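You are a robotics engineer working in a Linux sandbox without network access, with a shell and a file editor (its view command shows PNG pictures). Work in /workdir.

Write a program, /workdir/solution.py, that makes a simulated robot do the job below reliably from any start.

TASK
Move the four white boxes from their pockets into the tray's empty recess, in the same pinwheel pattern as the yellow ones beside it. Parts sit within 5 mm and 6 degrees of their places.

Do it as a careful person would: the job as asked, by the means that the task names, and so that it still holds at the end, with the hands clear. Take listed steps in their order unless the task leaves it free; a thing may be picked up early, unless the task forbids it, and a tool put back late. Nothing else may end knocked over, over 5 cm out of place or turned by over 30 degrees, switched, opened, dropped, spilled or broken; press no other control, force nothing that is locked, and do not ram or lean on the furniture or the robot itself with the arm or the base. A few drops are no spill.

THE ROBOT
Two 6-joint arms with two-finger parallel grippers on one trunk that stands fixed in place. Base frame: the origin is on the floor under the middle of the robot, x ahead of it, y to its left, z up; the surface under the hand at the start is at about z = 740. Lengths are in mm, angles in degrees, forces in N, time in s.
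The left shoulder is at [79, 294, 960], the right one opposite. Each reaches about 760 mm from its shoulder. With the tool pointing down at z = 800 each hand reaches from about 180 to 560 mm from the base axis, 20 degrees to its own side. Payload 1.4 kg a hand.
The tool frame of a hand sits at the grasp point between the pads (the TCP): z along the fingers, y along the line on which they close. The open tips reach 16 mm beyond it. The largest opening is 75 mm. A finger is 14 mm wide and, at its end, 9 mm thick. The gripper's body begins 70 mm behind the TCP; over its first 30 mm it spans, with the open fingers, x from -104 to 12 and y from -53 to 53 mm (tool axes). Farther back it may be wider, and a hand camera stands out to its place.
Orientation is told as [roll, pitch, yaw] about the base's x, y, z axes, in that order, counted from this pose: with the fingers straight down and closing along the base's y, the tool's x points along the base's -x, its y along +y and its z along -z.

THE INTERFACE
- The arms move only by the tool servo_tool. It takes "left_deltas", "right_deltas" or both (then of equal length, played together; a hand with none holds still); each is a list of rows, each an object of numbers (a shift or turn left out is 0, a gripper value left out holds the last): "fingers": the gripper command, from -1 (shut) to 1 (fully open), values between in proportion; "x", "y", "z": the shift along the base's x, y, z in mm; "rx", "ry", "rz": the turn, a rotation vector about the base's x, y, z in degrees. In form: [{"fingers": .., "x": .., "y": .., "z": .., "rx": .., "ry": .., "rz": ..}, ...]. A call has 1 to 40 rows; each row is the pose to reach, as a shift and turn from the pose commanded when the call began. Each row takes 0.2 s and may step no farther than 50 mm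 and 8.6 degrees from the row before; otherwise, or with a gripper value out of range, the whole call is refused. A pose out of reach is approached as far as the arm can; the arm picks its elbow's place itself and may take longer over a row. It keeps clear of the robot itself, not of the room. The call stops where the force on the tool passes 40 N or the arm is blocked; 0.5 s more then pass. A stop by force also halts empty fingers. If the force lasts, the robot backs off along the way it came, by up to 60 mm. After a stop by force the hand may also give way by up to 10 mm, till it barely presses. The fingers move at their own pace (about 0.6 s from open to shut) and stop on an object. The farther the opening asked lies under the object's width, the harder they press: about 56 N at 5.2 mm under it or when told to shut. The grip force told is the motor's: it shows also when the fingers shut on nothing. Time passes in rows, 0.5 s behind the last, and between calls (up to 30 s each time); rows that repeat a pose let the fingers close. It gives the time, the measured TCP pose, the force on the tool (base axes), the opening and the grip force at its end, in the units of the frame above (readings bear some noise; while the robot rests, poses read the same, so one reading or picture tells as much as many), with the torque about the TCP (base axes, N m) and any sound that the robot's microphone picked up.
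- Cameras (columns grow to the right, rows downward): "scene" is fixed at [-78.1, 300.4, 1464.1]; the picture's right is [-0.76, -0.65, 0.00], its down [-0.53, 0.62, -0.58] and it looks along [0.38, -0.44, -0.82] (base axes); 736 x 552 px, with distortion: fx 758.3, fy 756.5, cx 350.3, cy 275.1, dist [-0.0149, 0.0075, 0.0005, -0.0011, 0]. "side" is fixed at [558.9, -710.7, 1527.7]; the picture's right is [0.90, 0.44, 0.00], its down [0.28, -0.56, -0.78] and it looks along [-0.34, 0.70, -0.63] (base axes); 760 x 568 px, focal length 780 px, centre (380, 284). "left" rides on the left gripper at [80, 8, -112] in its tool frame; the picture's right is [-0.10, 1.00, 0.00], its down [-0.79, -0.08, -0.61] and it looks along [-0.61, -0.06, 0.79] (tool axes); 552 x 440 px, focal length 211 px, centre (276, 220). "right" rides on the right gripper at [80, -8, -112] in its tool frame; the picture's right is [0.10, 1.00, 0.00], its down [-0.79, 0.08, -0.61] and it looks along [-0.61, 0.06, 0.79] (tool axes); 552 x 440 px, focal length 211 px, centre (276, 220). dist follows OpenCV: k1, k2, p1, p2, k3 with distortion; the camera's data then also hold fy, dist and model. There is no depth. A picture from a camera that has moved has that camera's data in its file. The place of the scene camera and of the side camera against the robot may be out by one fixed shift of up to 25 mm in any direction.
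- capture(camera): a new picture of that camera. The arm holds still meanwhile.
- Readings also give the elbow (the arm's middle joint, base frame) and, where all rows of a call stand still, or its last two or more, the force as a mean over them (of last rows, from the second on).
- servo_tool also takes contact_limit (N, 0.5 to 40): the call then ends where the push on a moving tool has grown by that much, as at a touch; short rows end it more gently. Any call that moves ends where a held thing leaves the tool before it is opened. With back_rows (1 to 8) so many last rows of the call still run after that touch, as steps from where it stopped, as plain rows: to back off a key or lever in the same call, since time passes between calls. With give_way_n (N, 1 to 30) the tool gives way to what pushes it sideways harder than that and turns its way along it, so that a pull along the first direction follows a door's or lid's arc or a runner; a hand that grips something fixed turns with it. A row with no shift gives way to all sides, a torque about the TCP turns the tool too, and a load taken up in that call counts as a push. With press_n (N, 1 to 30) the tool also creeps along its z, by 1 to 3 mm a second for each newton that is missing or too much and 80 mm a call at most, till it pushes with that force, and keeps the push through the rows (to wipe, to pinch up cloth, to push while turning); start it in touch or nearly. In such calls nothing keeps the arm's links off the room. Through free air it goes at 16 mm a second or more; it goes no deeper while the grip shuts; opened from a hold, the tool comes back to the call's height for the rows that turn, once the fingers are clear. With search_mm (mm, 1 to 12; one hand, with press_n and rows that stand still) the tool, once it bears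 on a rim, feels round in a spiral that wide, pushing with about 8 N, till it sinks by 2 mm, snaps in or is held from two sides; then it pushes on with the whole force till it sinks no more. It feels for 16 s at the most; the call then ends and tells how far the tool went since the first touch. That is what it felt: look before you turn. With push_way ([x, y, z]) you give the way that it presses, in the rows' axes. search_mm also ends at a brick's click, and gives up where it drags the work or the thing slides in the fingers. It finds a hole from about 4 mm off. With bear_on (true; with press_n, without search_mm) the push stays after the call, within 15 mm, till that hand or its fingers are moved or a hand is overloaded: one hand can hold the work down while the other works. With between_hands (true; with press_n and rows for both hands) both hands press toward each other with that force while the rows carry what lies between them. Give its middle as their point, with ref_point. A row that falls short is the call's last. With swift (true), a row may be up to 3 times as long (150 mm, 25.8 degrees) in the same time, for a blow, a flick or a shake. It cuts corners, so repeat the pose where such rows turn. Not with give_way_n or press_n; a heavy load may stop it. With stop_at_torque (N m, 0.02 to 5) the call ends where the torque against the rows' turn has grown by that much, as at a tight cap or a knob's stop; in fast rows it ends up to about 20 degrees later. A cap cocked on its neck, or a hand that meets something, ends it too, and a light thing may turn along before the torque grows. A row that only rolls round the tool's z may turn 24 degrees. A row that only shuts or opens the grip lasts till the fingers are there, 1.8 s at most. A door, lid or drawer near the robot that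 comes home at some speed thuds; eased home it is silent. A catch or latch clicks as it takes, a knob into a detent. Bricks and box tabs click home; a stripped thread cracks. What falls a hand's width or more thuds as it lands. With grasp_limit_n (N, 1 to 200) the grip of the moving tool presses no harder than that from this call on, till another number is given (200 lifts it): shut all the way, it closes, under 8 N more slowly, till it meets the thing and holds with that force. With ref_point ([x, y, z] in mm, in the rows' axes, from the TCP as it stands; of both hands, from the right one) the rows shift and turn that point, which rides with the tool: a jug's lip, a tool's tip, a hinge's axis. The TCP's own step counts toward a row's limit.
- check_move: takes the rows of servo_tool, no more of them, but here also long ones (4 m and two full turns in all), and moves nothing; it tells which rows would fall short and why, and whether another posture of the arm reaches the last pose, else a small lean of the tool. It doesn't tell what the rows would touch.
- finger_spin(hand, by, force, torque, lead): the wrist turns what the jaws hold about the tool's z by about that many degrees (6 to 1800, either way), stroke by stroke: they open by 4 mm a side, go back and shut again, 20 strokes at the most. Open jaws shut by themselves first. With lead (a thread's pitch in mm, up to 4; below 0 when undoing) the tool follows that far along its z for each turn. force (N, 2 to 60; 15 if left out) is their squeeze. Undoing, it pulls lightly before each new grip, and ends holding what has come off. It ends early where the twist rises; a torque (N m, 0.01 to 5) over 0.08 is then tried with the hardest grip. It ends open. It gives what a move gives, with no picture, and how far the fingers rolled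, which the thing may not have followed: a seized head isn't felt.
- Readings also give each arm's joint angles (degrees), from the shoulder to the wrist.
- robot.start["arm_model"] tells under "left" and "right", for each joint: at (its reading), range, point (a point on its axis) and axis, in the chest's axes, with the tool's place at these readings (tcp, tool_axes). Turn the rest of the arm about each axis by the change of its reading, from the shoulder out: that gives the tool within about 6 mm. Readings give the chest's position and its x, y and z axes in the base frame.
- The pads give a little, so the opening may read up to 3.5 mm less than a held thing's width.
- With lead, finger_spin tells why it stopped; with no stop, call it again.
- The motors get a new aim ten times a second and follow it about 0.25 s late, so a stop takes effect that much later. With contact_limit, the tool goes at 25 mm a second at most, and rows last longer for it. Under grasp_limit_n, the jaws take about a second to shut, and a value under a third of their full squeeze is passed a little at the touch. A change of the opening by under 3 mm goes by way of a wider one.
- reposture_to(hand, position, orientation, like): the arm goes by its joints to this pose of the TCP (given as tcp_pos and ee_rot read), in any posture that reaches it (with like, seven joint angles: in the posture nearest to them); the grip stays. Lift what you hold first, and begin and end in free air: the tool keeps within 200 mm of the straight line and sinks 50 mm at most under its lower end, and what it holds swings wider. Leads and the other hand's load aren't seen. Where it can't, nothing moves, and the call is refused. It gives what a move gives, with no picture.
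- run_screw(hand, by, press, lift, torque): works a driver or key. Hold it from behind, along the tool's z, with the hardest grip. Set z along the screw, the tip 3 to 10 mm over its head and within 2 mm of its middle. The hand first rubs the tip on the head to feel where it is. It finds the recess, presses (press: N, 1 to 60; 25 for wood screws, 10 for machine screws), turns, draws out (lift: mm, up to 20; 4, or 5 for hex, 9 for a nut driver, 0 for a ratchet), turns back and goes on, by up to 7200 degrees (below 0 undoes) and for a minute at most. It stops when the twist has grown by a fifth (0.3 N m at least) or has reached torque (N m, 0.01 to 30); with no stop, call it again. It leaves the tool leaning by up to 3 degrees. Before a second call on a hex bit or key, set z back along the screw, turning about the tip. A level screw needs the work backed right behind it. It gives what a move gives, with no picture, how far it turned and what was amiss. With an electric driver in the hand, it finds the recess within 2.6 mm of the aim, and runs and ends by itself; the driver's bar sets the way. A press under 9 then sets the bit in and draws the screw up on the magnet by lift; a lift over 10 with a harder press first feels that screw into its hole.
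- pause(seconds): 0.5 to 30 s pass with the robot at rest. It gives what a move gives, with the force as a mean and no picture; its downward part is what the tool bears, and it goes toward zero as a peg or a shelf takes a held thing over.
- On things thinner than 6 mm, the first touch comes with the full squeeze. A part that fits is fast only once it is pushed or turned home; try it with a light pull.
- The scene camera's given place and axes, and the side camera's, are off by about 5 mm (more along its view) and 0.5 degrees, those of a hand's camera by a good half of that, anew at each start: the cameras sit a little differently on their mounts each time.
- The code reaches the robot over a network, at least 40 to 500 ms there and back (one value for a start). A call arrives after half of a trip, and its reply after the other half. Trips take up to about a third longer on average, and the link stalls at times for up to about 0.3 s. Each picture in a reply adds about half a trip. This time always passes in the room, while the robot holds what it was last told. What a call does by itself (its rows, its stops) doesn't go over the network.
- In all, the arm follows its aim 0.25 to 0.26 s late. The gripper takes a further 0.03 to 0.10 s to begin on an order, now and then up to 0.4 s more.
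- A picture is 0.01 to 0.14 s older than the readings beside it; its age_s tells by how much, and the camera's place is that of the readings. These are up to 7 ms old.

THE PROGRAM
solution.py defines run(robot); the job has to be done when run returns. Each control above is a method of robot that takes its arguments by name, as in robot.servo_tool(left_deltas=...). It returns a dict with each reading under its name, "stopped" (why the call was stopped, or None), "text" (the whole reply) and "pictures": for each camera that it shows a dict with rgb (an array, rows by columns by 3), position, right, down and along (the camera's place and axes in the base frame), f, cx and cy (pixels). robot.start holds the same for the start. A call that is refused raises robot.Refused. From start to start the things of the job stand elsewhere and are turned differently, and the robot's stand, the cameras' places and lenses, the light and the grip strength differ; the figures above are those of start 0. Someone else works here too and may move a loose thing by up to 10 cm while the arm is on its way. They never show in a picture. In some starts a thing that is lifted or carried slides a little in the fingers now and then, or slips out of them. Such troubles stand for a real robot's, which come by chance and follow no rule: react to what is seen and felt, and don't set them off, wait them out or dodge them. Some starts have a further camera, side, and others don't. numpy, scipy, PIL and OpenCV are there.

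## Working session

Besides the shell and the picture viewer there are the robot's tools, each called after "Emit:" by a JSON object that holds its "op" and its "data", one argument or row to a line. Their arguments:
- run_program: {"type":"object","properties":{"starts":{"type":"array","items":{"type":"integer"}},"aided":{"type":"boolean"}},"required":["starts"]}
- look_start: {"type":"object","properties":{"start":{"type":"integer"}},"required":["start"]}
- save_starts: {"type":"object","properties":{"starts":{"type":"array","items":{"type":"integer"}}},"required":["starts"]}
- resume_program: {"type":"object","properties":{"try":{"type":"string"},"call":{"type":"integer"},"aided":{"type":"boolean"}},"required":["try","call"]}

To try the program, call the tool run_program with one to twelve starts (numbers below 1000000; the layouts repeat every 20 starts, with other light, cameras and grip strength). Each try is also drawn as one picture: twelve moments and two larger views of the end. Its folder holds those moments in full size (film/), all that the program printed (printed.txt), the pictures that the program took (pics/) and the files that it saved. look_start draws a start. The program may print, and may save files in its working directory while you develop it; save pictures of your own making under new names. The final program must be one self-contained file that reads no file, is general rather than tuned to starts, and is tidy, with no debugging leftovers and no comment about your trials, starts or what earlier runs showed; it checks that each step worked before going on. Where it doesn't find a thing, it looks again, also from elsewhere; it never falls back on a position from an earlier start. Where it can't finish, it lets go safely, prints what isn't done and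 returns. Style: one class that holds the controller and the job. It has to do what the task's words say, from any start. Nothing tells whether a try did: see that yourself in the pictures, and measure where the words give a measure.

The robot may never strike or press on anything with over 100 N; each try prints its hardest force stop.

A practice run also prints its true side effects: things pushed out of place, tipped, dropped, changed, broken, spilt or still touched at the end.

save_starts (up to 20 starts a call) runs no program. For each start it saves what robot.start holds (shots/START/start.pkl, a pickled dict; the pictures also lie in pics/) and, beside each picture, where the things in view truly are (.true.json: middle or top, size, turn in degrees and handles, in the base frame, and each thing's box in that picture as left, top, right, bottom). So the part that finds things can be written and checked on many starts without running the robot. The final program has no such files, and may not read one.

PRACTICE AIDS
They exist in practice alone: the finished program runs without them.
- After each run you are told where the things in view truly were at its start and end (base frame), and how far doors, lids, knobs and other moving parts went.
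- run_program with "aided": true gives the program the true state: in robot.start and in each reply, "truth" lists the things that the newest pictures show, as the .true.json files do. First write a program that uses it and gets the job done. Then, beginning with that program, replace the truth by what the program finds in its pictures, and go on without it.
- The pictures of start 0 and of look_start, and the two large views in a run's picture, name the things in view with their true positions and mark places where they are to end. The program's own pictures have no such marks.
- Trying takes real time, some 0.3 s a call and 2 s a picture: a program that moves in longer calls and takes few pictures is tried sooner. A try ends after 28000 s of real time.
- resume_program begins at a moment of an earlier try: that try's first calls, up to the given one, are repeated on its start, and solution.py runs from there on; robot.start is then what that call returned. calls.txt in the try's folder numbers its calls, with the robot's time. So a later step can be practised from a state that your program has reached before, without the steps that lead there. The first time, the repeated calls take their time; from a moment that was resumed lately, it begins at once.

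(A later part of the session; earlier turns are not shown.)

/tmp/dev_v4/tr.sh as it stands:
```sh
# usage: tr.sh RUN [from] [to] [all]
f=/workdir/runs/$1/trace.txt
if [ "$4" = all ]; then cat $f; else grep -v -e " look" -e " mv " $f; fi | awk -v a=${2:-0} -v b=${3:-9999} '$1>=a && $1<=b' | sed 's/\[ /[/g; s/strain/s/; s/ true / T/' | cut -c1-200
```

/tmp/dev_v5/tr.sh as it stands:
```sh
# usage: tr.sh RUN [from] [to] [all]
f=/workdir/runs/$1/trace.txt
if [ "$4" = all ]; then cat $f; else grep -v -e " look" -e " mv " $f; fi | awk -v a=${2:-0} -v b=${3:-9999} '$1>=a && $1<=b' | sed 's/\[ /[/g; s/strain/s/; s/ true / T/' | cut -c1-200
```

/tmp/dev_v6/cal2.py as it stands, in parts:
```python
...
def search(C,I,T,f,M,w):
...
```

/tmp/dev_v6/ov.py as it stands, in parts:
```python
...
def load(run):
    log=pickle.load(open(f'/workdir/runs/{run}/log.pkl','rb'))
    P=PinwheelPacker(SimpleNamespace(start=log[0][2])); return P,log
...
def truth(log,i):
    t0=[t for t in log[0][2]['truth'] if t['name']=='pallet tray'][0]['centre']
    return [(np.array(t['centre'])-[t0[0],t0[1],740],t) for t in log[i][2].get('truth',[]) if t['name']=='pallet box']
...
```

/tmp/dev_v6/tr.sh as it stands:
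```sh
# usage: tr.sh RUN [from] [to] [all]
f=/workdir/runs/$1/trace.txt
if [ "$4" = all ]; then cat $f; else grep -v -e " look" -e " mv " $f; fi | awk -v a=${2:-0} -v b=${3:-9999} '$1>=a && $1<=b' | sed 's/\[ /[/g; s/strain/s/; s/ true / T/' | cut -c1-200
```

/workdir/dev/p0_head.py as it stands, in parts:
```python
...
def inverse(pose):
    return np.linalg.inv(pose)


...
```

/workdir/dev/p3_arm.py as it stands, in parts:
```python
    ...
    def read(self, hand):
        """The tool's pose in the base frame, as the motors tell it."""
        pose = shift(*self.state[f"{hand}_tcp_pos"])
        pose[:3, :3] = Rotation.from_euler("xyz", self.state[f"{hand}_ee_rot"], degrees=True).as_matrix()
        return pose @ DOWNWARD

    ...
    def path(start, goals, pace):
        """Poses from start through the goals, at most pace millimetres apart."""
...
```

View /tmp/ov.png

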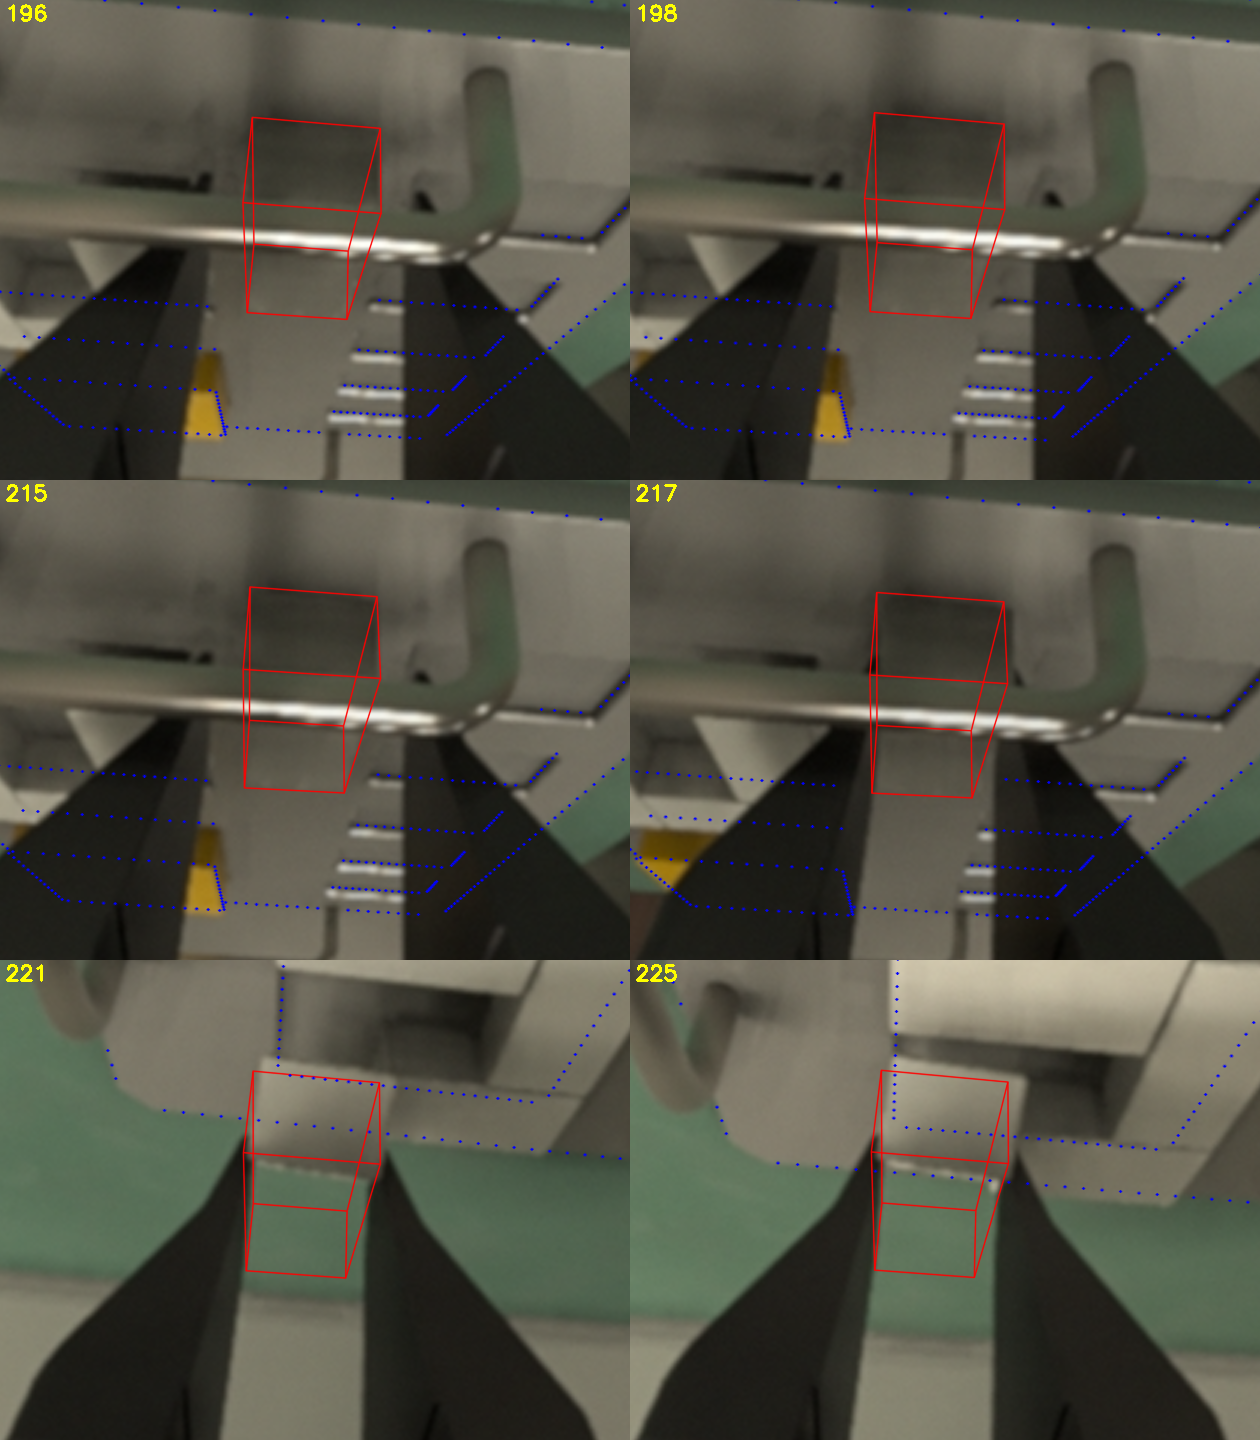

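```bash
cd /workdir/dev; export OMP_NUM_THREADS=1 OPENBLAS_NUM_THREADS=1; python3 - <<'E'
import glob,re,numpy as np
for f in sorted(glob.glob('../runs/01[0-9]*/trace.txt')+glob.glob('../runs/02*/trace.txt')):
    L=open(f).read().split('\n')
    for i,l in enumerate(L):
        m=re.search(r'plan \w+ box .*grip \[([^\]]*)\] ([\d.]+)',l)
        if m:
            g=np.array(m[1].split(),float)
            if float(m[2])==28 and abs(g[0])>7.5:
                h=[x for x in L[i:i+70] if ' held ' in x][:1]
                print(f.split('/')[2],l[:4],g, h[0].split('true')[-1] if h else None)
E
python3 - <<'E'
import glob,re,numpy as np
rows=[]
for f in sorted(glob.glob('/workdir/runs/01[4-9]*/trace.txt')+glob.glob('/workdir/runs/02*/trace.txt')):
    tool=None
    for l in open(f):
        m=re.search(r'look .* tool \[([^\]]*)\]',l)
        if m: tool=np.array(m[1].split(),float)
        m=re.match(r'\s*(\d+) box \[([^\]]*)\] ([\d.]+) (\d+) true \[([^\]]*)\] (\S+) (\d+)',l)
        if m:
            p=np.array(m[2].split(),float); t=np.array(m[5].split(),float)
            if np.abs(p[:2]-[55,-64]).max()<36 and np.linalg.norm(p[:2]-t[:2])<5 and t[2]<22 and tool[2]>100: rows.append((f.split('/')[3],int(m[1]),p,t,int(m[7]),float(m[3])))
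a=np.array([np.r_[r[2][2],np.hypot(*r[2][3:5]),r[2][3],r[2][4],r[4]] for r in rows]); ok=a[:,4]<2
print(ok.sum(),np.percentile(a[ok,:4],[0,1,5,50,95,99,100],axis=0).round(1))
for r in rows:
    if r[4]>=2: print(r)
E
```

```text
010_start102 222  [-18.5   0.   15.3   0.  -15.    0. ]  [ 58 -47 60] 0.0 1
010_start102 277  [-18.5   0.   15.4   0.  -20.    0. ]  [ 62 -47 60] 1.0 0
010_start106  99  [ 18.6  -0.   15.5   0.  -25.  180. ]  [ 72 -91 67] -90.0 1
010_start108 218  [-12.2   0.   15.3   0.  -15.    0. ]  [ 54 -84 63] 0.0 3
010_start108 250  [-18.5   0.   15.3   0.  -15.    0. ]  [ 53 -80 63] 1.0 0
010_start108 278  [-18.5   0.   15.4   0.  -20.    0. ]  [ 51 -79 61] 0.0 0
010_start108 306  [-18.5   0.   15.4   0.  -20.    0. ]  [ 50 -79 61] 0.0 1
010_start108 334  [-18.5   0.   15.4   0.  -20.    0. ]  [ 53 -81 60] 0.0 2
010_start108 364  [-18.5   0.   15.4   0.  -20.    0. ]  [ 50 -78 60] 1.0 0
010_start108 398  [-18.5   0.   15.4   0.  -20.    0. ]  [ 52 -81 59] 0.0 1
010_start108 430  [-18.5   0.   15.4   0.  -20.    0. ]  [ 51 -78 60] 0.0 1
010_start108 464  [-18.5   0.   15.4   0.  -20.    0. ]  [ 54 -80 62] 1.0 0
010_start108 500  [-18.5   0.   15.4   0.  -20.    0. ]  [ 50 -77 61] 1.0 0
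010_start108 536  [-18.5   0.   15.4   0.  -20.    0. ]  [ 49 -78 59] 0.0 1
010_start108 574  [-18.5   0.   15.4   0.  -20.    0. ]  [ 50 -78 60] 1.0 0
010_start108 604  [-18.5   0.   15.4   0.  -20.    0. ]  [ 51 -81 55] 2.0 12
010_start108 673  [-18.5   0.   15.    0.  -10.    0. ]  [ 52 -83 64] 0.0 3
010_start108 699  [-18.5   0.   15.    0.  -10.    0. ]  [ 49 -78 60] 1.0 1
010_start108 735  [-19.    0.   15.4   0.  -30.    0. ]  [ 51 -79 61] 1.0 0
010_start108 769  [-18.5   0.   15.    0.  -10.    0. ]  [ 51 -80 59] 1.0 1
010_start108 796  [-18.5   0.   15.    0.  -10.    0. ]  [ 52 -77 62] 1.0 1
010_start110 114  [-10.1   0.   15.3   0.  -15.  180. ]  [ 60 -50 60] 1.0 0
010_start110 152  [-10.1   0.   15.3   0.  -15.  180. ]  [ 59 -48 63] 1.0 0
010_start110 184  [-10.1   0.   15.3   0.  -15.  180. ]  [ 56 -50 60] 0.0 0
010_start110 218  [-10.1   0.   15.3   0.  -15.  180. ]  [ 56 -50 60] 0.0 0
010_start110 250  [-10.1   0.   15.3   0.  -15.  180. ]  [ 58 -50 59] 0.0 0
010_start110 286  [-10.1   0.   15.3   0.  -15.  180. ]  [ 58 -50 60] 0.0 0
010_start110 316  [-10.1   0.   15.3   0.  -15.  180. ]  [ 59 -50 61] 0.0 0
010_start110 346  [-10.1   0.   15.3   0.  -15.  180. ]  [ 57 -50 60] 1.0 0
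010_start110 384  [-10.1   0.   15.3   0.  -15.  180. ]  [ 58 -50 59] 1.0 0
010_start110 416  [-10.1   0.   15.3   0.  -15.  180. ]  [ 59 -49 62] 1.0 0
010_start110 448  [-10.1   0.   15.3   0.  -15.  180. ]  [ 57 -51 58] 0.0 1
010_start110 484  [-10.1   0.   15.3   0.  -15.  180. ]  [ 57 -48 60] 1.0 0
010_start110 512  [-10.1   0.   15.3   0.  -15.  180. ]  [ 57 -48 62] 1.0 0
010_start110 542  [-10.1   0.   15.3   0.  -15.  180. ]  [ 56 -51 60] 0.0 0
010_start110 572  [-10.1   0.   15.3   0.  -15.  180. ]  [ 60 -51 60] 0.0 0
010_start110 600  [-10.1   0.   15.3   0.  -15.  180. ]  [ 56 -51 58] 0.0 1
010_start110 634  [-10.1   0.   15.3   0.  -15.  180. ]  [ 57 -51 58] 0.0 1
010_start110 664  [-10.1   0.   15.3   0.  -15.  180. ]  [ 58 -51 59] 0.0 0
010_start110 692  [-10.1   0.   15.3   0.  -15.  180. ]  [ 57 -51 61] 1.0 0
010_start110 724  [-10.1   0.   15.3   0.  -15.  180. ]  [ 57 -49 61] 0.0 0
010_start110 756  [-10.1   0.   15.3   0.  -15.  180. ]  [ 62 -47 66] 0.0 0
018_start126 218  [-18.1   0.   16.8   0.  -20.    0. ]  [ 35 -85 63] -1.0 1
018_start126 259  [ 18.9  -0.   16.8   0.  -25.  180. ]  [ 77 -94 64] -89.0 1
019_start143 103  [ -9.7   0.   16.8   0.  -25.  180. ]  [-23 -67 64] 180.0 3
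019_start146  86  [ 18.9  -0.   16.8   0.  -25.  180. ]  [ 72 -89 65] -89.0 1
021_start166 184  [ 18.9  -0.   16.8   0.  -25.  180. ]  [ 67 -95 51] -92.0 32
021_start166 203  [ 18.9  -0.   16.8   0.  -25.  180. ]  [ 67 -95 51] -92.0 32
021_start166 261  [-19.8   0.   16.7   0.  -30.    0. ]  [ -19 -108 62] 97.0 90
021_start166 295  [ 18.9  -0.   16.8   0.  -25.  180. ]  [ 16 -31 51] 90.0 6
541 [[14.5  0.  -2.1 -4.8]
 [17.4  0.1 -2.  -2.6]
 [17.6  0.1 -1.5 -1. ]
 [18.2  1.  -0.1  0. ]
 [18.7  2.2  2.2  0.7]
 [19.1  2.8  2.5  1.4]
 [22.   4.9  2.9  1.6]]
('017_start102', 213, array([ 21.9, -38.1,  22.3,   0.3,   1.3,  -0.4]), array([ 21., -37.,  21.]), 5, 0.85)
('017_start107', 156, array([  86.4,  -91.7,   21.2,   -0.9,    4.1, -178.7]), array([ 87., -91.,  21.]), 5, 0.97)
('017_start108', 160, array([  86.6,  -91. ,   22.9,   -0.5,    2.8, -179.7]), array([ 88., -91.,  21.]), 5, 0.94)
('017_start11', 181, array([ 21.1, -38. ,  22.4,   0.3,   1.3,  -0. ]), array([ 20., -37.,  21.]), 6, 0.79)
('017_start110', 148, array([ 23.4, -37.1,  21. ,   0.1,   3. ,   1. ]), array([ 23., -37.,  21.]), 5, 1.0)
('017_start12', 151, array([ 22. , -38.3,  22.8,   0.1,   0.3,  -0.1]), array([ 21., -38.,  21.]), 5, 0.91)
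('018_start123', 153, array([ 21.6, -38.5,  21.4,  -0.2,   3.9,   0.5]), array([ 22., -38.,  21.]), 5, 0.99)
('018_start125', 175, array([ 23.6, -37.2,  21.7,   0.5,   3.4,  -1.1]), array([ 23., -37.,  21.]), 5, 0.92)
('018_start129', 205, array([  86.3,  -91.5,   18. ,   -0.4,    0.5, -179.1]), array([ 87., -91.,  21.]), 5, 0.84)
('018_start13', 152, array([ 22.4, -37. ,  21. ,   0.6,   3.4,  -2.4]), array([ 22., -37.,  21.]), 5, 1.0)
('018_start14', 184, array([  88.8,  -90.9,   20.7,   -1.6,    6.4, -179.9]), array([ 88., -91.,  21.]), 5, 0.98)
('018_start15', 217, array([ 20.8, -38.1,  22. ,  -0.2,   3.5,  -0.3]), array([ 21., -37.,  21.]), 5, 1.0)
('018_start16', 153, array([ 20.2, -38.1,  22.4,  -0.2,   1.5,  -1. ]), array([ 19., -37.,  21.]), 6, 0.81)
('018_start18', 163, array([ 23.7, -37.5,  21.4,  -0.4,   4.2,  -0.3]), array([ 23., -38.,  21.]), 5, 0.99)
('018_start19', 153, array([ 20.2, -38.1,  20.6,  -0.5,   3.8,   0.2]), array([ 20., -38.,  21.]), 6, 0.96)
('019_start140', 155, array([ 24.9, -38. ,  18. ,   0.3,   1.4,  -0.2]), array([ 24., -38.,  21.]), 5, 0.95)
('019_start141', 171, array([ 85.4, -50.8,  18. ,   1.8,  -0.2, -89.8]), array([ 85., -51.,  18.]), 180, 0.95)
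('019_start141', 192, array([ 85.5, -50.7,  18. ,   1.9,  -0.1, -89.7]), array([ 85., -51.,  18.]), 180, 0.94)
('019_start141', 224, array([ 85.5, -50.7,  17.8,   1.5,  -0.5, -90.1]), array([ 85., -51.,  18.]), 180, 0.94)
('019_start141', 257, array([ 86.5, -51.3,  17.6,   1.8,  -0.1, -90. ]), array([ 85., -51.,  18.]), 180, 0.99)
('019_start141', 257, array([ 19.8, -37.6,  22.5,  -0.1,   1.1,  -1.3]), array([ 19., -37.,  21.]), 6, 0.85)
('019_start141', 276, array([ 86.2, -51.2,  17.9,   1.1,   0.2, -90.1]), array([ 85., -51.,  18.]), 180, 0.92)
('019_start144', 157, array([ 25.4, -36.5,  20.8,   1. ,   3.5,  -3.2]), array([ 25., -36.,  21.]), 5, 0.97)
('019_start146', 191, array([ 20.1, -36.9,  21.8,   0.1,   3.9,  -1.7]), array([ 20., -37.,  21.]), 6, 0.91)
('019_start147', 235, array([ 22.7, -68.2,  19.4,   6.2,   0.6,  88.1]), array([ 23., -68.,  20.]), 8, 0.96)
('019_start147', 316, array([ 27.1, -35.4,  18.1,  -0.9,  -0.7, 177. ]), array([ 26., -36.,  21.]), 175, 0.89)
('019_start147', 334, array([ 42.6, -36.2,  17.9,  -0.3,  -0.6,   0.2]), array([ 43., -37.,  18.]), 180, 1.0)
('020_start143', 236, array([ 21.2, -37.6,  21.3,  -1. ,   4.1,   0.3]), array([ 21., -37.,  21.]), 6, 1.0)
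('020_start150', 84, array([ 56.5, -33.5,  20.8,  -6.7,  -0.4, 168.5]), array([ 56., -33.,  21.]), 7, 0.98)
('020_start150', 118, array([ 22.2, -37.1,  22.4,   0.7,   1.5,  -0.4]), array([ 21., -37.,  21.]), 5, 0.83)
('020_start150', 136, array([ 41.5, -35.7,  18.2,   0.4,   1.2,   0.9]), array([ 40., -36.,  20.]), 4, 1.0)
('020_start150', 159, array([ 40.2, -35.2,  18.2,   1. ,   0.7,  -0.2]), array([ 39., -36.,  20.]), 4, 0.95)
('020_start150', 159, array([ 85.4, -62.4,  20.8,  -6.8,  -3. ,  68.4]), array([ 85., -62.,  21.]), 6, 0.98)
('020_start150', 176, array([ 37.1, -34.7,  18.1,   1.2,   0.9,  -1.6]), array([ 36., -35.,  20.]), 4, 0.98)
('020_start150', 176, array([ 78.1, -61.4,  21. ,  -4.6,  -2.3,  63.7]), array([ 78., -61.,  20.]), 4, 0.94)
('020_start150', 207, array([ 33. , -35.1,  18.2,   1.3,   0.4,  -0.4]), array([ 31., -35.,  21.]), 4, 1.0)
('020_start150', 207, array([ 74. , -32.2,  22.3,   0.9,   2.3, -91.2]), array([ 74., -31.,  21.]), 5, 0.99)
('020_start150', 222, array([ 28.9, -35.4,  18.1,   1.4,   1.5,   0.6]), array([ 27., -36.,  21.]), 5, 0.98)
('020_start150', 278, array([ 89. , -91.3,  22.6,  -0.5,   0.5, 178.6]), array([ 89., -91.,  21.]), 5, 0.85)
('020_start151', 143, array([ 23. , -38.3,  21.3,   0.1,   4. ,  -0. ]), array([ 23., -38.,  21.]), 5, 0.97)
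('020_start152', 168, array([ 21. , -38.3,  21. ,  -0.2,   4.4,   0.3]), array([ 21., -38.,  21.]), 6, 0.97)
('020_start157', 137, array([ 21.7, -38.5,  22.7,  -0.4,   0.6,  -0.3]), array([ 21., -38.,  21.]), 5, 0.83)
('021_start160', 208, array([ 20.9, -37.7,  21.3,  -0.5,   4. ,   0.7]), array([ 21., -37.,  21.]), 6, 0.95)
('021_start163', 171, array([ 22.7, -37.2,  21.3,   0. ,   3.7,  -2.7]), array([ 23., -37.,  21.]), 5, 0.93)
('021_start166', 164, array([ 19.5, -37. ,  21.7,   0.5,   3.9,   0.6]), array([ 19., -37.,  21.]), 6, 0.94)
('021_start166', 341, array([ 21.2, -37.1,  21.5,   0.1,   3.6,  -0.6]), array([ 21., -37.,  21.]), 6, 0.89)
('021_start167', 39, array([ 24.2, -79.6,  18.5,   2.5,   0.4,  91.2]), array([ 23., -79.,  20.]), 8, 0.94)
('021_start167', 81, array([ 25. , -80.5,  17.9,   3.6,  -0. ,  90.4]), array([ 23., -80.,  20.]), 8, 0.93)
('021_start167', 117, array([ 24.6, -80.5,  17.9,   2.8,   0.2,  89.9]), array([ 23., -80.,  20.]), 8, 0.99)
('021_start167', 148, array([ 24.5, -80.4,  17.5,   2.8,   0.1,  90.2]), array([ 23., -80.,  20.]), 8, 0.98)
('021_start167', 148, array([  86. ,  -91.7,   21.6,   -0.2,    2.3, -179.2]), array([ 87., -91.,  21.]), 5, 0.79)
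('021_start167', 162, array([ 24.5, -80.4,  17.4,   2.3,   0.4,  89.7]), array([ 23., -80.,  20.]), 8, 0.95)
('021_start167', 168, array([ 87.8, -90.6,  18.1,   0.3,   0.1,   1.8]), array([ 87., -91.,  21.]), 5, 0.93)
('021_start167', 210, array([ 26.7, -79.9,  19. ,   5.3,  -0.6,  90.2]), array([ 26., -80.,  20.]), 7, 0.94)
```

```bash
cd /workdir/dev; export OMP_NUM_THREADS=1 OPENBLAS_NUM_THREADS=1; sh tr.sh 021_start167 17 40 all | cut -c1-200; python3 ov.py 021_start167 36 39 117 210
```

```text
 17 look -0.53 0 tool [-117.0 -204.2 28.2 0.1 -10.1 61.5] err [5.5 10.0 6.3 -0.1 -2.3 0.5]
 17 box [-118.2 -202.2 11.3 -1.4 -0.5 151.3] 0.84 49 T[-119 -204 11] 60.0 0
 18 mv r 5 [0.0 0.0 20.0 0.0 -0.0 -0.0] -> [-117.7 -204.6 46.7 0.3 -9.8 61.4] F [0.2 0.5 -0.3] op 54.6  t 67.8
 18 PLACE
 19 mv r 18 [146.7 128.7 28.2 -0.8 0.8 -61.5] -> [32.7 -76.3 78.2 1.9 -10.4 0.3] F [0.5 -0.1 -0.1] op 54.6  t 72.4
 20 look 0.76 143 tool [30.9 -71.6 74.7 3.6 -11.1 -0.9] err [3.7 14.7 2.8 1.6 -3.0 -0.4]
 20 held [31.6 -69.1 57.8 -2.2 -3.6 89.7] 0.80 66 [-0.7 -0.5 -0.2 0.1 0.2 -0.0] s [0.0 0.0 0.0] T[28 -70 61] -1.0 4
 21 mv r 3 [-0.7 -4.3 -9.6 -3.6 2.2 0.4] -> [28.1 -76.7 62.7 -0.2 -8.8 -0.6] F [-0.1 -1.0 -1.4] op 54.6  t 77.0
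 22 look 0.82 169 tool [27.9 -75.9 62.2 -0.4 -8.9 -0.5] err [3.4 15.6 2.3 1.4 -3.1 -0.4]
 22 held [28.2 -74.6 44.5 0.6 0.3 89.4] 0.81 65 [-0.5 -0.5 -0.9 0.1 0.7 -0.1] s [2.0 0.8 2.4] T[24 -76 48] -1.0 3
 23 mv r 4 [1.8 -0.0 -16.5 0.3 -0.6 0.6] -> [30.9 -73.9 47.9 -0.1 -9.7 0.1] F [-0.2 0.1 0.0] op 54.6  t 80.1
 24 look 0.80 149 tool [31.0 -73.7 47.8 -0.4 -9.6 0.1] err [3.6 15.8 2.2 1.1 -2.9 -0.5]
 24 held [31.6 -72.2 30.3 -0.0 0.3 89.9] 0.72 60 [-0.4 -0.3 -0.6 0.1 0.8 -0.1] s [0.9 -1.2 0.2] T[28 -74 34] 0.0 2
 25 mv r 4 [-1.3 -2.4 -14.8 0.3 0.0 0.1] -> [29.3 -75.5 35.1 -0.5 -9.5 0.1] F [-0.1 -0.1 3.2] op 54.6  t 81.9
 26 look 0.78 128 tool [29.3 -75.0 35.3 -0.5 -9.4 0.1] err [3.5 16.3 2.4 1.1 -2.9 -0.4]
 26 held [30.5 -73.0 18.1 0.1 0.4 90.0] 0.85 47 [0.3 0.1 -0.3 0.1 0.8 -0.1] s [1.2 -1.8 -1.9] T[26 -75 22] 0.0 2
 27 mv r 3 [-7.8 -9.1 -0.0 0.4 -0.1 0.0] -> [27.2 -78.7 36.2 1.1 -10.9 0.3] F [0.6 0.8 3.3] op 54.6  t 83.4
 28 look 0.80 141 tool [26.7 -77.6 36.8 1.1 -10.9 0.4] err [3.1 17.4 3.0 1.1 -2.9 -0.2]
 28 held [28.3 -75.2 19.5 -1.6 -1.1 90.6] 0.84 46 [0.3 0.1 -0.5 0.0 0.5 -0.0] s [-5.7 -5.3 -0.9] T[23 -77 23] 0.0 2
 29 mv r 2 [1.7 1.3 0.0 0.0 0.0 0.0] -> [26.6 -77.8 36.5 1.0 -10.8 0.5] F [-0.5 0.6 1.0] op 54.6  t 84.7
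 30 mv r 3 [-5.0 -6.3 0.4 -1.0 1.5 -0.6] -> [25.2 -80.3 36.7 0.9 -10.1 0.1] F [0.5 0.9 0.4] op 54.6  t 85.9
 31 look 0.80 146 tool [25.4 -79.6 36.6 0.9 -10.1 0.1] err [3.3 18.1 2.9 1.2 -2.9 -0.2]
 31 held [26.5 -78.0 19.2 -2.2 -1.0 90.2] 0.87 47 [-0.1 -0.6 -0.5 0.1 -0.8 -0.1] s [-3.6 -3.8 0.2] T[22 -80 23] 0.0 2
 31 RELEASE
 32 mv r 2 [1.6 1.8 0.0 -0.0 0.0 0.0] -> [25.5 -79.5 36.5 0.8 -9.8 0.1] F [0.5 0.8 0.6] op 54.6  t 87.2
 33 mv r 3 [0 0 0 0 0 0] -> [22.1 -81.9 35.4 0.1 -8.8 0.2] F [-1.1 0.2 1.0] op 72.6  t 88.5
 34 mv r 7 [0.0 0.0 34.0 0.0 -0.0 0.0] -> [16.1 -85.8 62.8 -0.6 -7.4 0.3] F [-0.1 0.2 -0.2] op 72.6  t 90.5
 35 look 0.87 174 tool [15.6 -87.1 62.0 -0.6 -7.5 0.2] err [2.8 16.8 2.1 1.2 -3.0 -0.2]
 35 box [25.8 -78.5 18.2 3.6 0.1 91.0] 0.82 66 T[23 -79 20] 1.0 8
 35 SURVEY
 36 mv r 2 [-1.4 -0.0 0.0 -0.0 0.0 -0.0] -> [15.8 -87.0 62.5 -0.6 -7.6 0.2] F [0.1 -0.4 -0.3] op 72.6  t 91.9
 37 mv r 6 [39.1 22.9 47.5 0.5 7.6 -0.2] -> [56.8 -64.0 114.3 -0.3 -0.6 0.2] F [-0.2 -1.2 -0.1] op 72.6  t 93.8
 38 mv r 3 [0 0 0 0 0 0] -> [56.9 -64.0 114.3 -0.3 -0.6 0.2] F [-0.6 -0.4 0.1] op 72.6  t 95.0
 39 look 0.95 187 tool [56.7 -64.2 112.8 -0.2 -0.9 0.4] err [2.5 16.6 0.6 1.3 -3.3 0.1]
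 39 box [24.2 -79.6 18.5 2.5 0.4 91.2] 0.94 75 T[23 -79 20] 1.0 8
 39 PLAN
 39 plan right box [-139.9 5.9 10.8 0.5 -0.9 86.4] slot [40.8 -35.5 18.0 0.0 0.0 0.0] grip [0.0 1.0 16.1 0.0 5.0 90.0] 56.0 back 0.0 4.1 1.2 6.0s
 39 PICK
 40 mv r 12 [-195.9 69.3 -47.8 0.3 5.9 -4.1] -> [-138.4 2.2 61.3 -0.1 5.3 -3.6] F [0.5 0.3 0.4] op 72.6  t 106.6Traceback (most recent call last):
  File "/workdir/dev/ov.py", line 22, in <module>
    v=view_of(P,log,i); r=log[i][2]
  File "/workdir/dev/ov.py", line 9, in view_of
    r=log[i][2]; d=r['dbg']; h=d['hand']; P.hand=h; P.arms[h].mount=d['mount']; P.tray=d['base']
                   ~^^^^^^^
KeyError: 'dbg'
```

```bash
cd /workdir/dev; export OMP_NUM_THREADS=1 OPENBLAS_NUM_THREADS=1; sh tr.sh 021_start167 2 18 all | cut -c1-200; python3 ov.py 021_start167 9 15 17 26 39 210
```

```text
  2 mv r 13 [-90.6 218.0 -47.2 -0.4 2.8 -0.0] -> [-100.2 -43.1 169.9 -0.3 0.0 0.2] F [0.4 -1.2 -1.0] op 75.0  t 31.1
  3 look 0.80 262 tool [-102.0 -35.4 169.2 1.4 0.7 0.1] err [2.7 18.8 0.8 1.8 -2.8 -0.4]
  3 box [-119.5 -204.2 11.3 0.1 0.5 150.2] 0.98 91 T[-120 -203 11] 60.0 0
  3 box [-71.3 53.1 18.1 0.3 -0.3 0.6] 1.00 85 T[-72 52 18] -90.0 0
  3 box [-139.9 5.9 10.8 0.5 -0.9 86.4] 0.99 74 T[-140 5 11] -4.0 0
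  3 box [-71.3 -51.9 18.0 -0.5 -0.5 0.6] 0.95 76 T[-72 -52 18] -90.0 0
  3 new [-119.5 -204.2 11.3 0.1 0.5 150.2] 0.98 91 T[-120 -203 11] 60.0 0
  3 new [-71.3 53.1 18.1 0.3 -0.3 0.6] 1.00 85 T[-72 52 18] -90.0 0
  3 new [-139.9 5.9 10.8 0.5 -0.9 86.4] 0.99 74 T[-140 5 11] -4.0 0
  3 new [-71.3 -51.9 18.0 -0.5 -0.5 0.6] 0.95 76 T[-72 -52 18] -90.0 0
  3 PLAN
  3 plan right box [-119.5 -204.2 11.3 0.1 0.5 150.2] slot [26.2 -78.5 18.0 0.0 0.0 90.0] grip [0.0 1.9 16.4 0.0 -10.0 -90.0] 56.0 back 0.0 0.4 5.2 8.3s
  3 PICK
  4 mv r 3 [0 0 0 0 0 0] -> [-101.7 -34.8 169.3 1.5 0.6 0.1] F [0.3 0.2 -0.1] op 75.0  t 50.8
  5 mv r 13 [-18.1 -171.1 -103.5 4.3 -10.4 59.8] -> [-119.5 -203.3 66.4 -3.5 -9.7 60.0] F [0.0 0.7 -0.6] op 75.0  t 54.1
  6 look 0.95 62 tool [-117.0 -210.7 73.3 -4.0 -8.2 60.9] err [5.3 11.4 7.7 0.2 -2.5 0.5]
  6 box [-119.4 -203.6 12.8 -1.1 -0.1 150.7] 0.80 67 T[-120 -203 11] 60.0 0
  7 mv r 5 [-3.4 5.4 -23.0 3.5 2.6 0.4] -> [-120.6 -205.2 51.3 0.0 -10.0 60.7] F [0.3 1.3 -0.2] op 75.0  t 57.8
  8 look 0.89 48 tool [-120.7 -205.8 50.4 0.0 -9.8 60.7] err [5.2 10.7 6.8 0.0 -2.4 0.4]
  8 box [-119.6 -204.0 13.5 -0.6 -0.3 150.5] 0.83 70 T[-120 -203 11] 60.0 0
  9 look 0.91 49 tool [-120.6 -205.9 50.4 0.0 -9.7 60.6] err [5.2 10.7 6.8 -0.0 -2.4 0.4]
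  9 box [-119.2 -204.0 13.3 -0.7 -0.5 150.8] 0.90 76 T[-120 -203 11] 60.0 0
 10 mv r 5 [0.5 0.1 -20.6 0.2 -0.1 0.1] -> [-120.8 -205.8 29.6 0.1 -10.2 60.8] F [-0.3 0.6 0.4] op 75.0  t 60.4
 11 look 0.84 31 tool [-121.3 -206.1 29.2 0.1 -10.2 60.9] err [4.8 10.4 6.4 -0.1 -2.3 0.6]
 11 box [-118.0 -202.6 11.5 -1.2 -0.7 151.3] 0.79 66 T[-120 -203 11] 60.0 0
 12 mv r 2 [2.4 1.8 0.0 -0.2 -0.0 0.4] -> [-121.5 -205.3 28.0 0.3 -10.0 61.2] F [-0.6 -0.4 -0.1] op 75.0  t 62.0
 13 look 0.81 29 tool [-120.9 -205.7 27.7 0.3 -9.9 61.1] err [5.3 10.0 6.1 -0.1 -2.3 0.5]
 13 box [-117.8 -202.7 11.7 -1.2 -0.6 151.5] 0.77 65 T[-120 -203 11] 60.0 0
 14 mv r 2 [2.2 1.3 0.0 -0.1 -0.3 0.3] -> [-117.3 -204.1 28.0 0.1 -10.0 61.4] F [-0.8 -1.2 0.4] op 75.0  t 63.4
 15 look 0.76 29 tool [-117.1 -204.1 28.2 0.1 -10.0 61.4] err [5.5 10.0 6.3 -0.1 -2.3 0.5]
 15 box [-117.3 -202.2 10.9 -1.5 -0.6 151.3] 0.80 67 T[-120 -203 11] 60.0 0
 16 mv r 3 [0 0 0 0 0 0] -> [-117.0 -204.2 28.2 0.1 -10.1 61.5] F [0.0 -0.2 0.6] op 54.6  t 65.0
 17 look -0.53 0 tool [-117.0 -204.2 28.2 0.1 -10.1 61.5] err [5.5 10.0 6.3 -0.1 -2.3 0.5]
 17 box [-118.2 -202.2 11.3 -1.4 -0.5 151.3] 0.84 49 T[-119 -204 11] 60.0 0
 18 mv r 5 [0.0 0.0 20.0 0.0 -0.0 -0.0] -> [-117.7 -204.6 46.7 0.3 -9.8 61.4] F [0.2 0.5 -0.3] op 54.6  t 67.8
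 18 PLACE
```

View /tmp/ov.png

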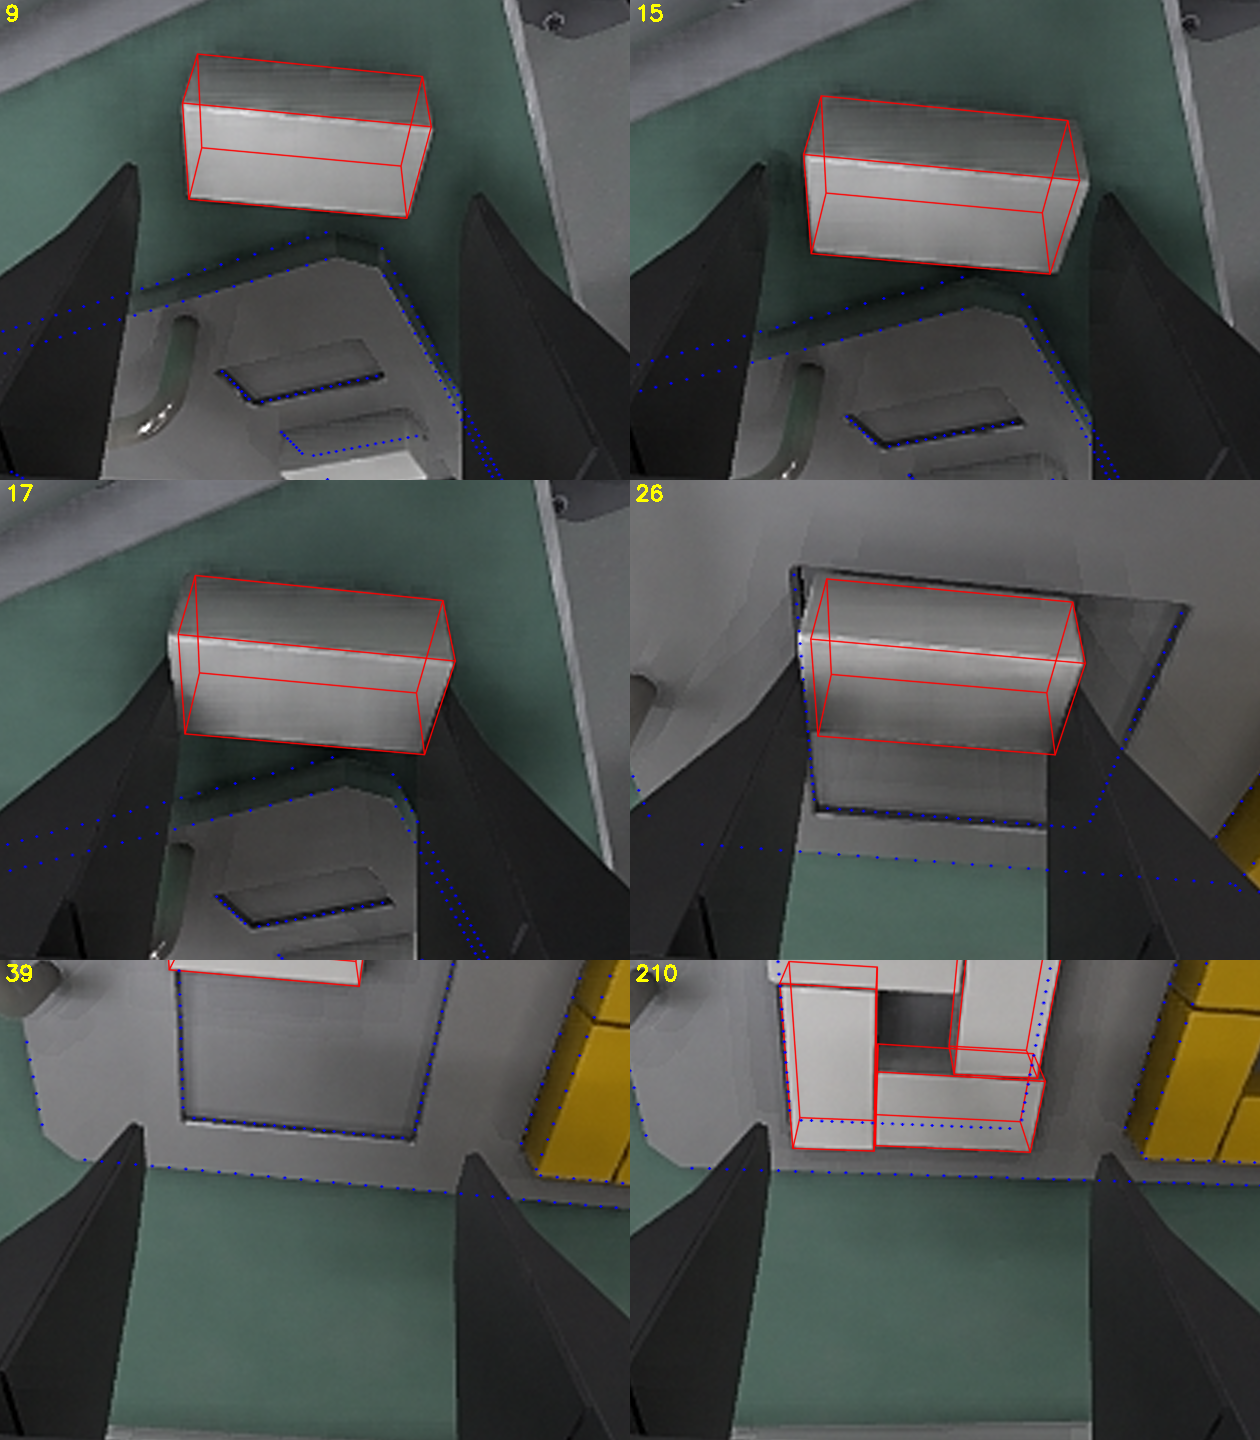

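```bash
cd /workdir/dev; export OMP_NUM_THREADS=1 OPENBLAS_NUM_THREADS=1; free -g | head -2; df -h /tmp | tail -1; cat > t26.py <<'E'
"""collect resting-box cases"""
import glob,os
from ov import *
rng=np.random.default_rng(0); cases=[]
for d in sorted(glob.glob('../runs/01[7-9]*')+glob.glob('../runs/02[01]*')):
    run=os.path.basename(d); P,log=load(run)
    for i,l in enumerate(log):
        r=l[2]
        if 'dbg' not in r or not r.get('fits') or not r.get('truth'): continue
        D=r['dbg']; T=truth(log,i); tool=inverse(D['mount']@D['tray'])
        items=[]
        for (pose,sh,n),half,held in r['fits']:
            ks=[k for k,(p,h,hd) in enumerate(D['boxes']) if np.linalg.norm(p[:3,3]-pose[:3,3])<14]
            if not ks or not T or half[1]!=14: continue
            w,t=min(T,key=lambda w:np.linalg.norm(w[0]-pose[:3,3]))
            if np.linalg.norm(w-pose[:3,3])>9 or 20<t['tilt']<160: continue
            items.append((ks[0],w,t['yaw'],min(t['tilt'],180-t['tilt']),held,pose))
        if not items: continue
        special=any(it[3]>=3 and not it[4] for it in items) or any(it[1][2]<13 for it in items)
        if rng.random()<(0.6 if special else 0.15):
            cases.append(dict(run=run,i=i,pic=r['pictures'][D['hand']],D=D,items=items))
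    print(run,len(cases),flush=True)
pickle.dump((log[0][2],cases),open('/tmp/cases.pkl','wb'))
E
time python3 t26.py | tail -3; ls -la /tmp/cases.pkl
```

```text
               total        used        free      shared  buff/cache   available
Mem:               3           0           3           0           0           3
/dev/vda        252G  8.4G   73G  11% /
021_start163 613
021_start166 636
021_start167 655
-rw-r--r-- 1 agent agent 482329733 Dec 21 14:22 /tmp/cases.pkl
real	0m14.583s
user	0m6.942s
sys	0m5.696s
```

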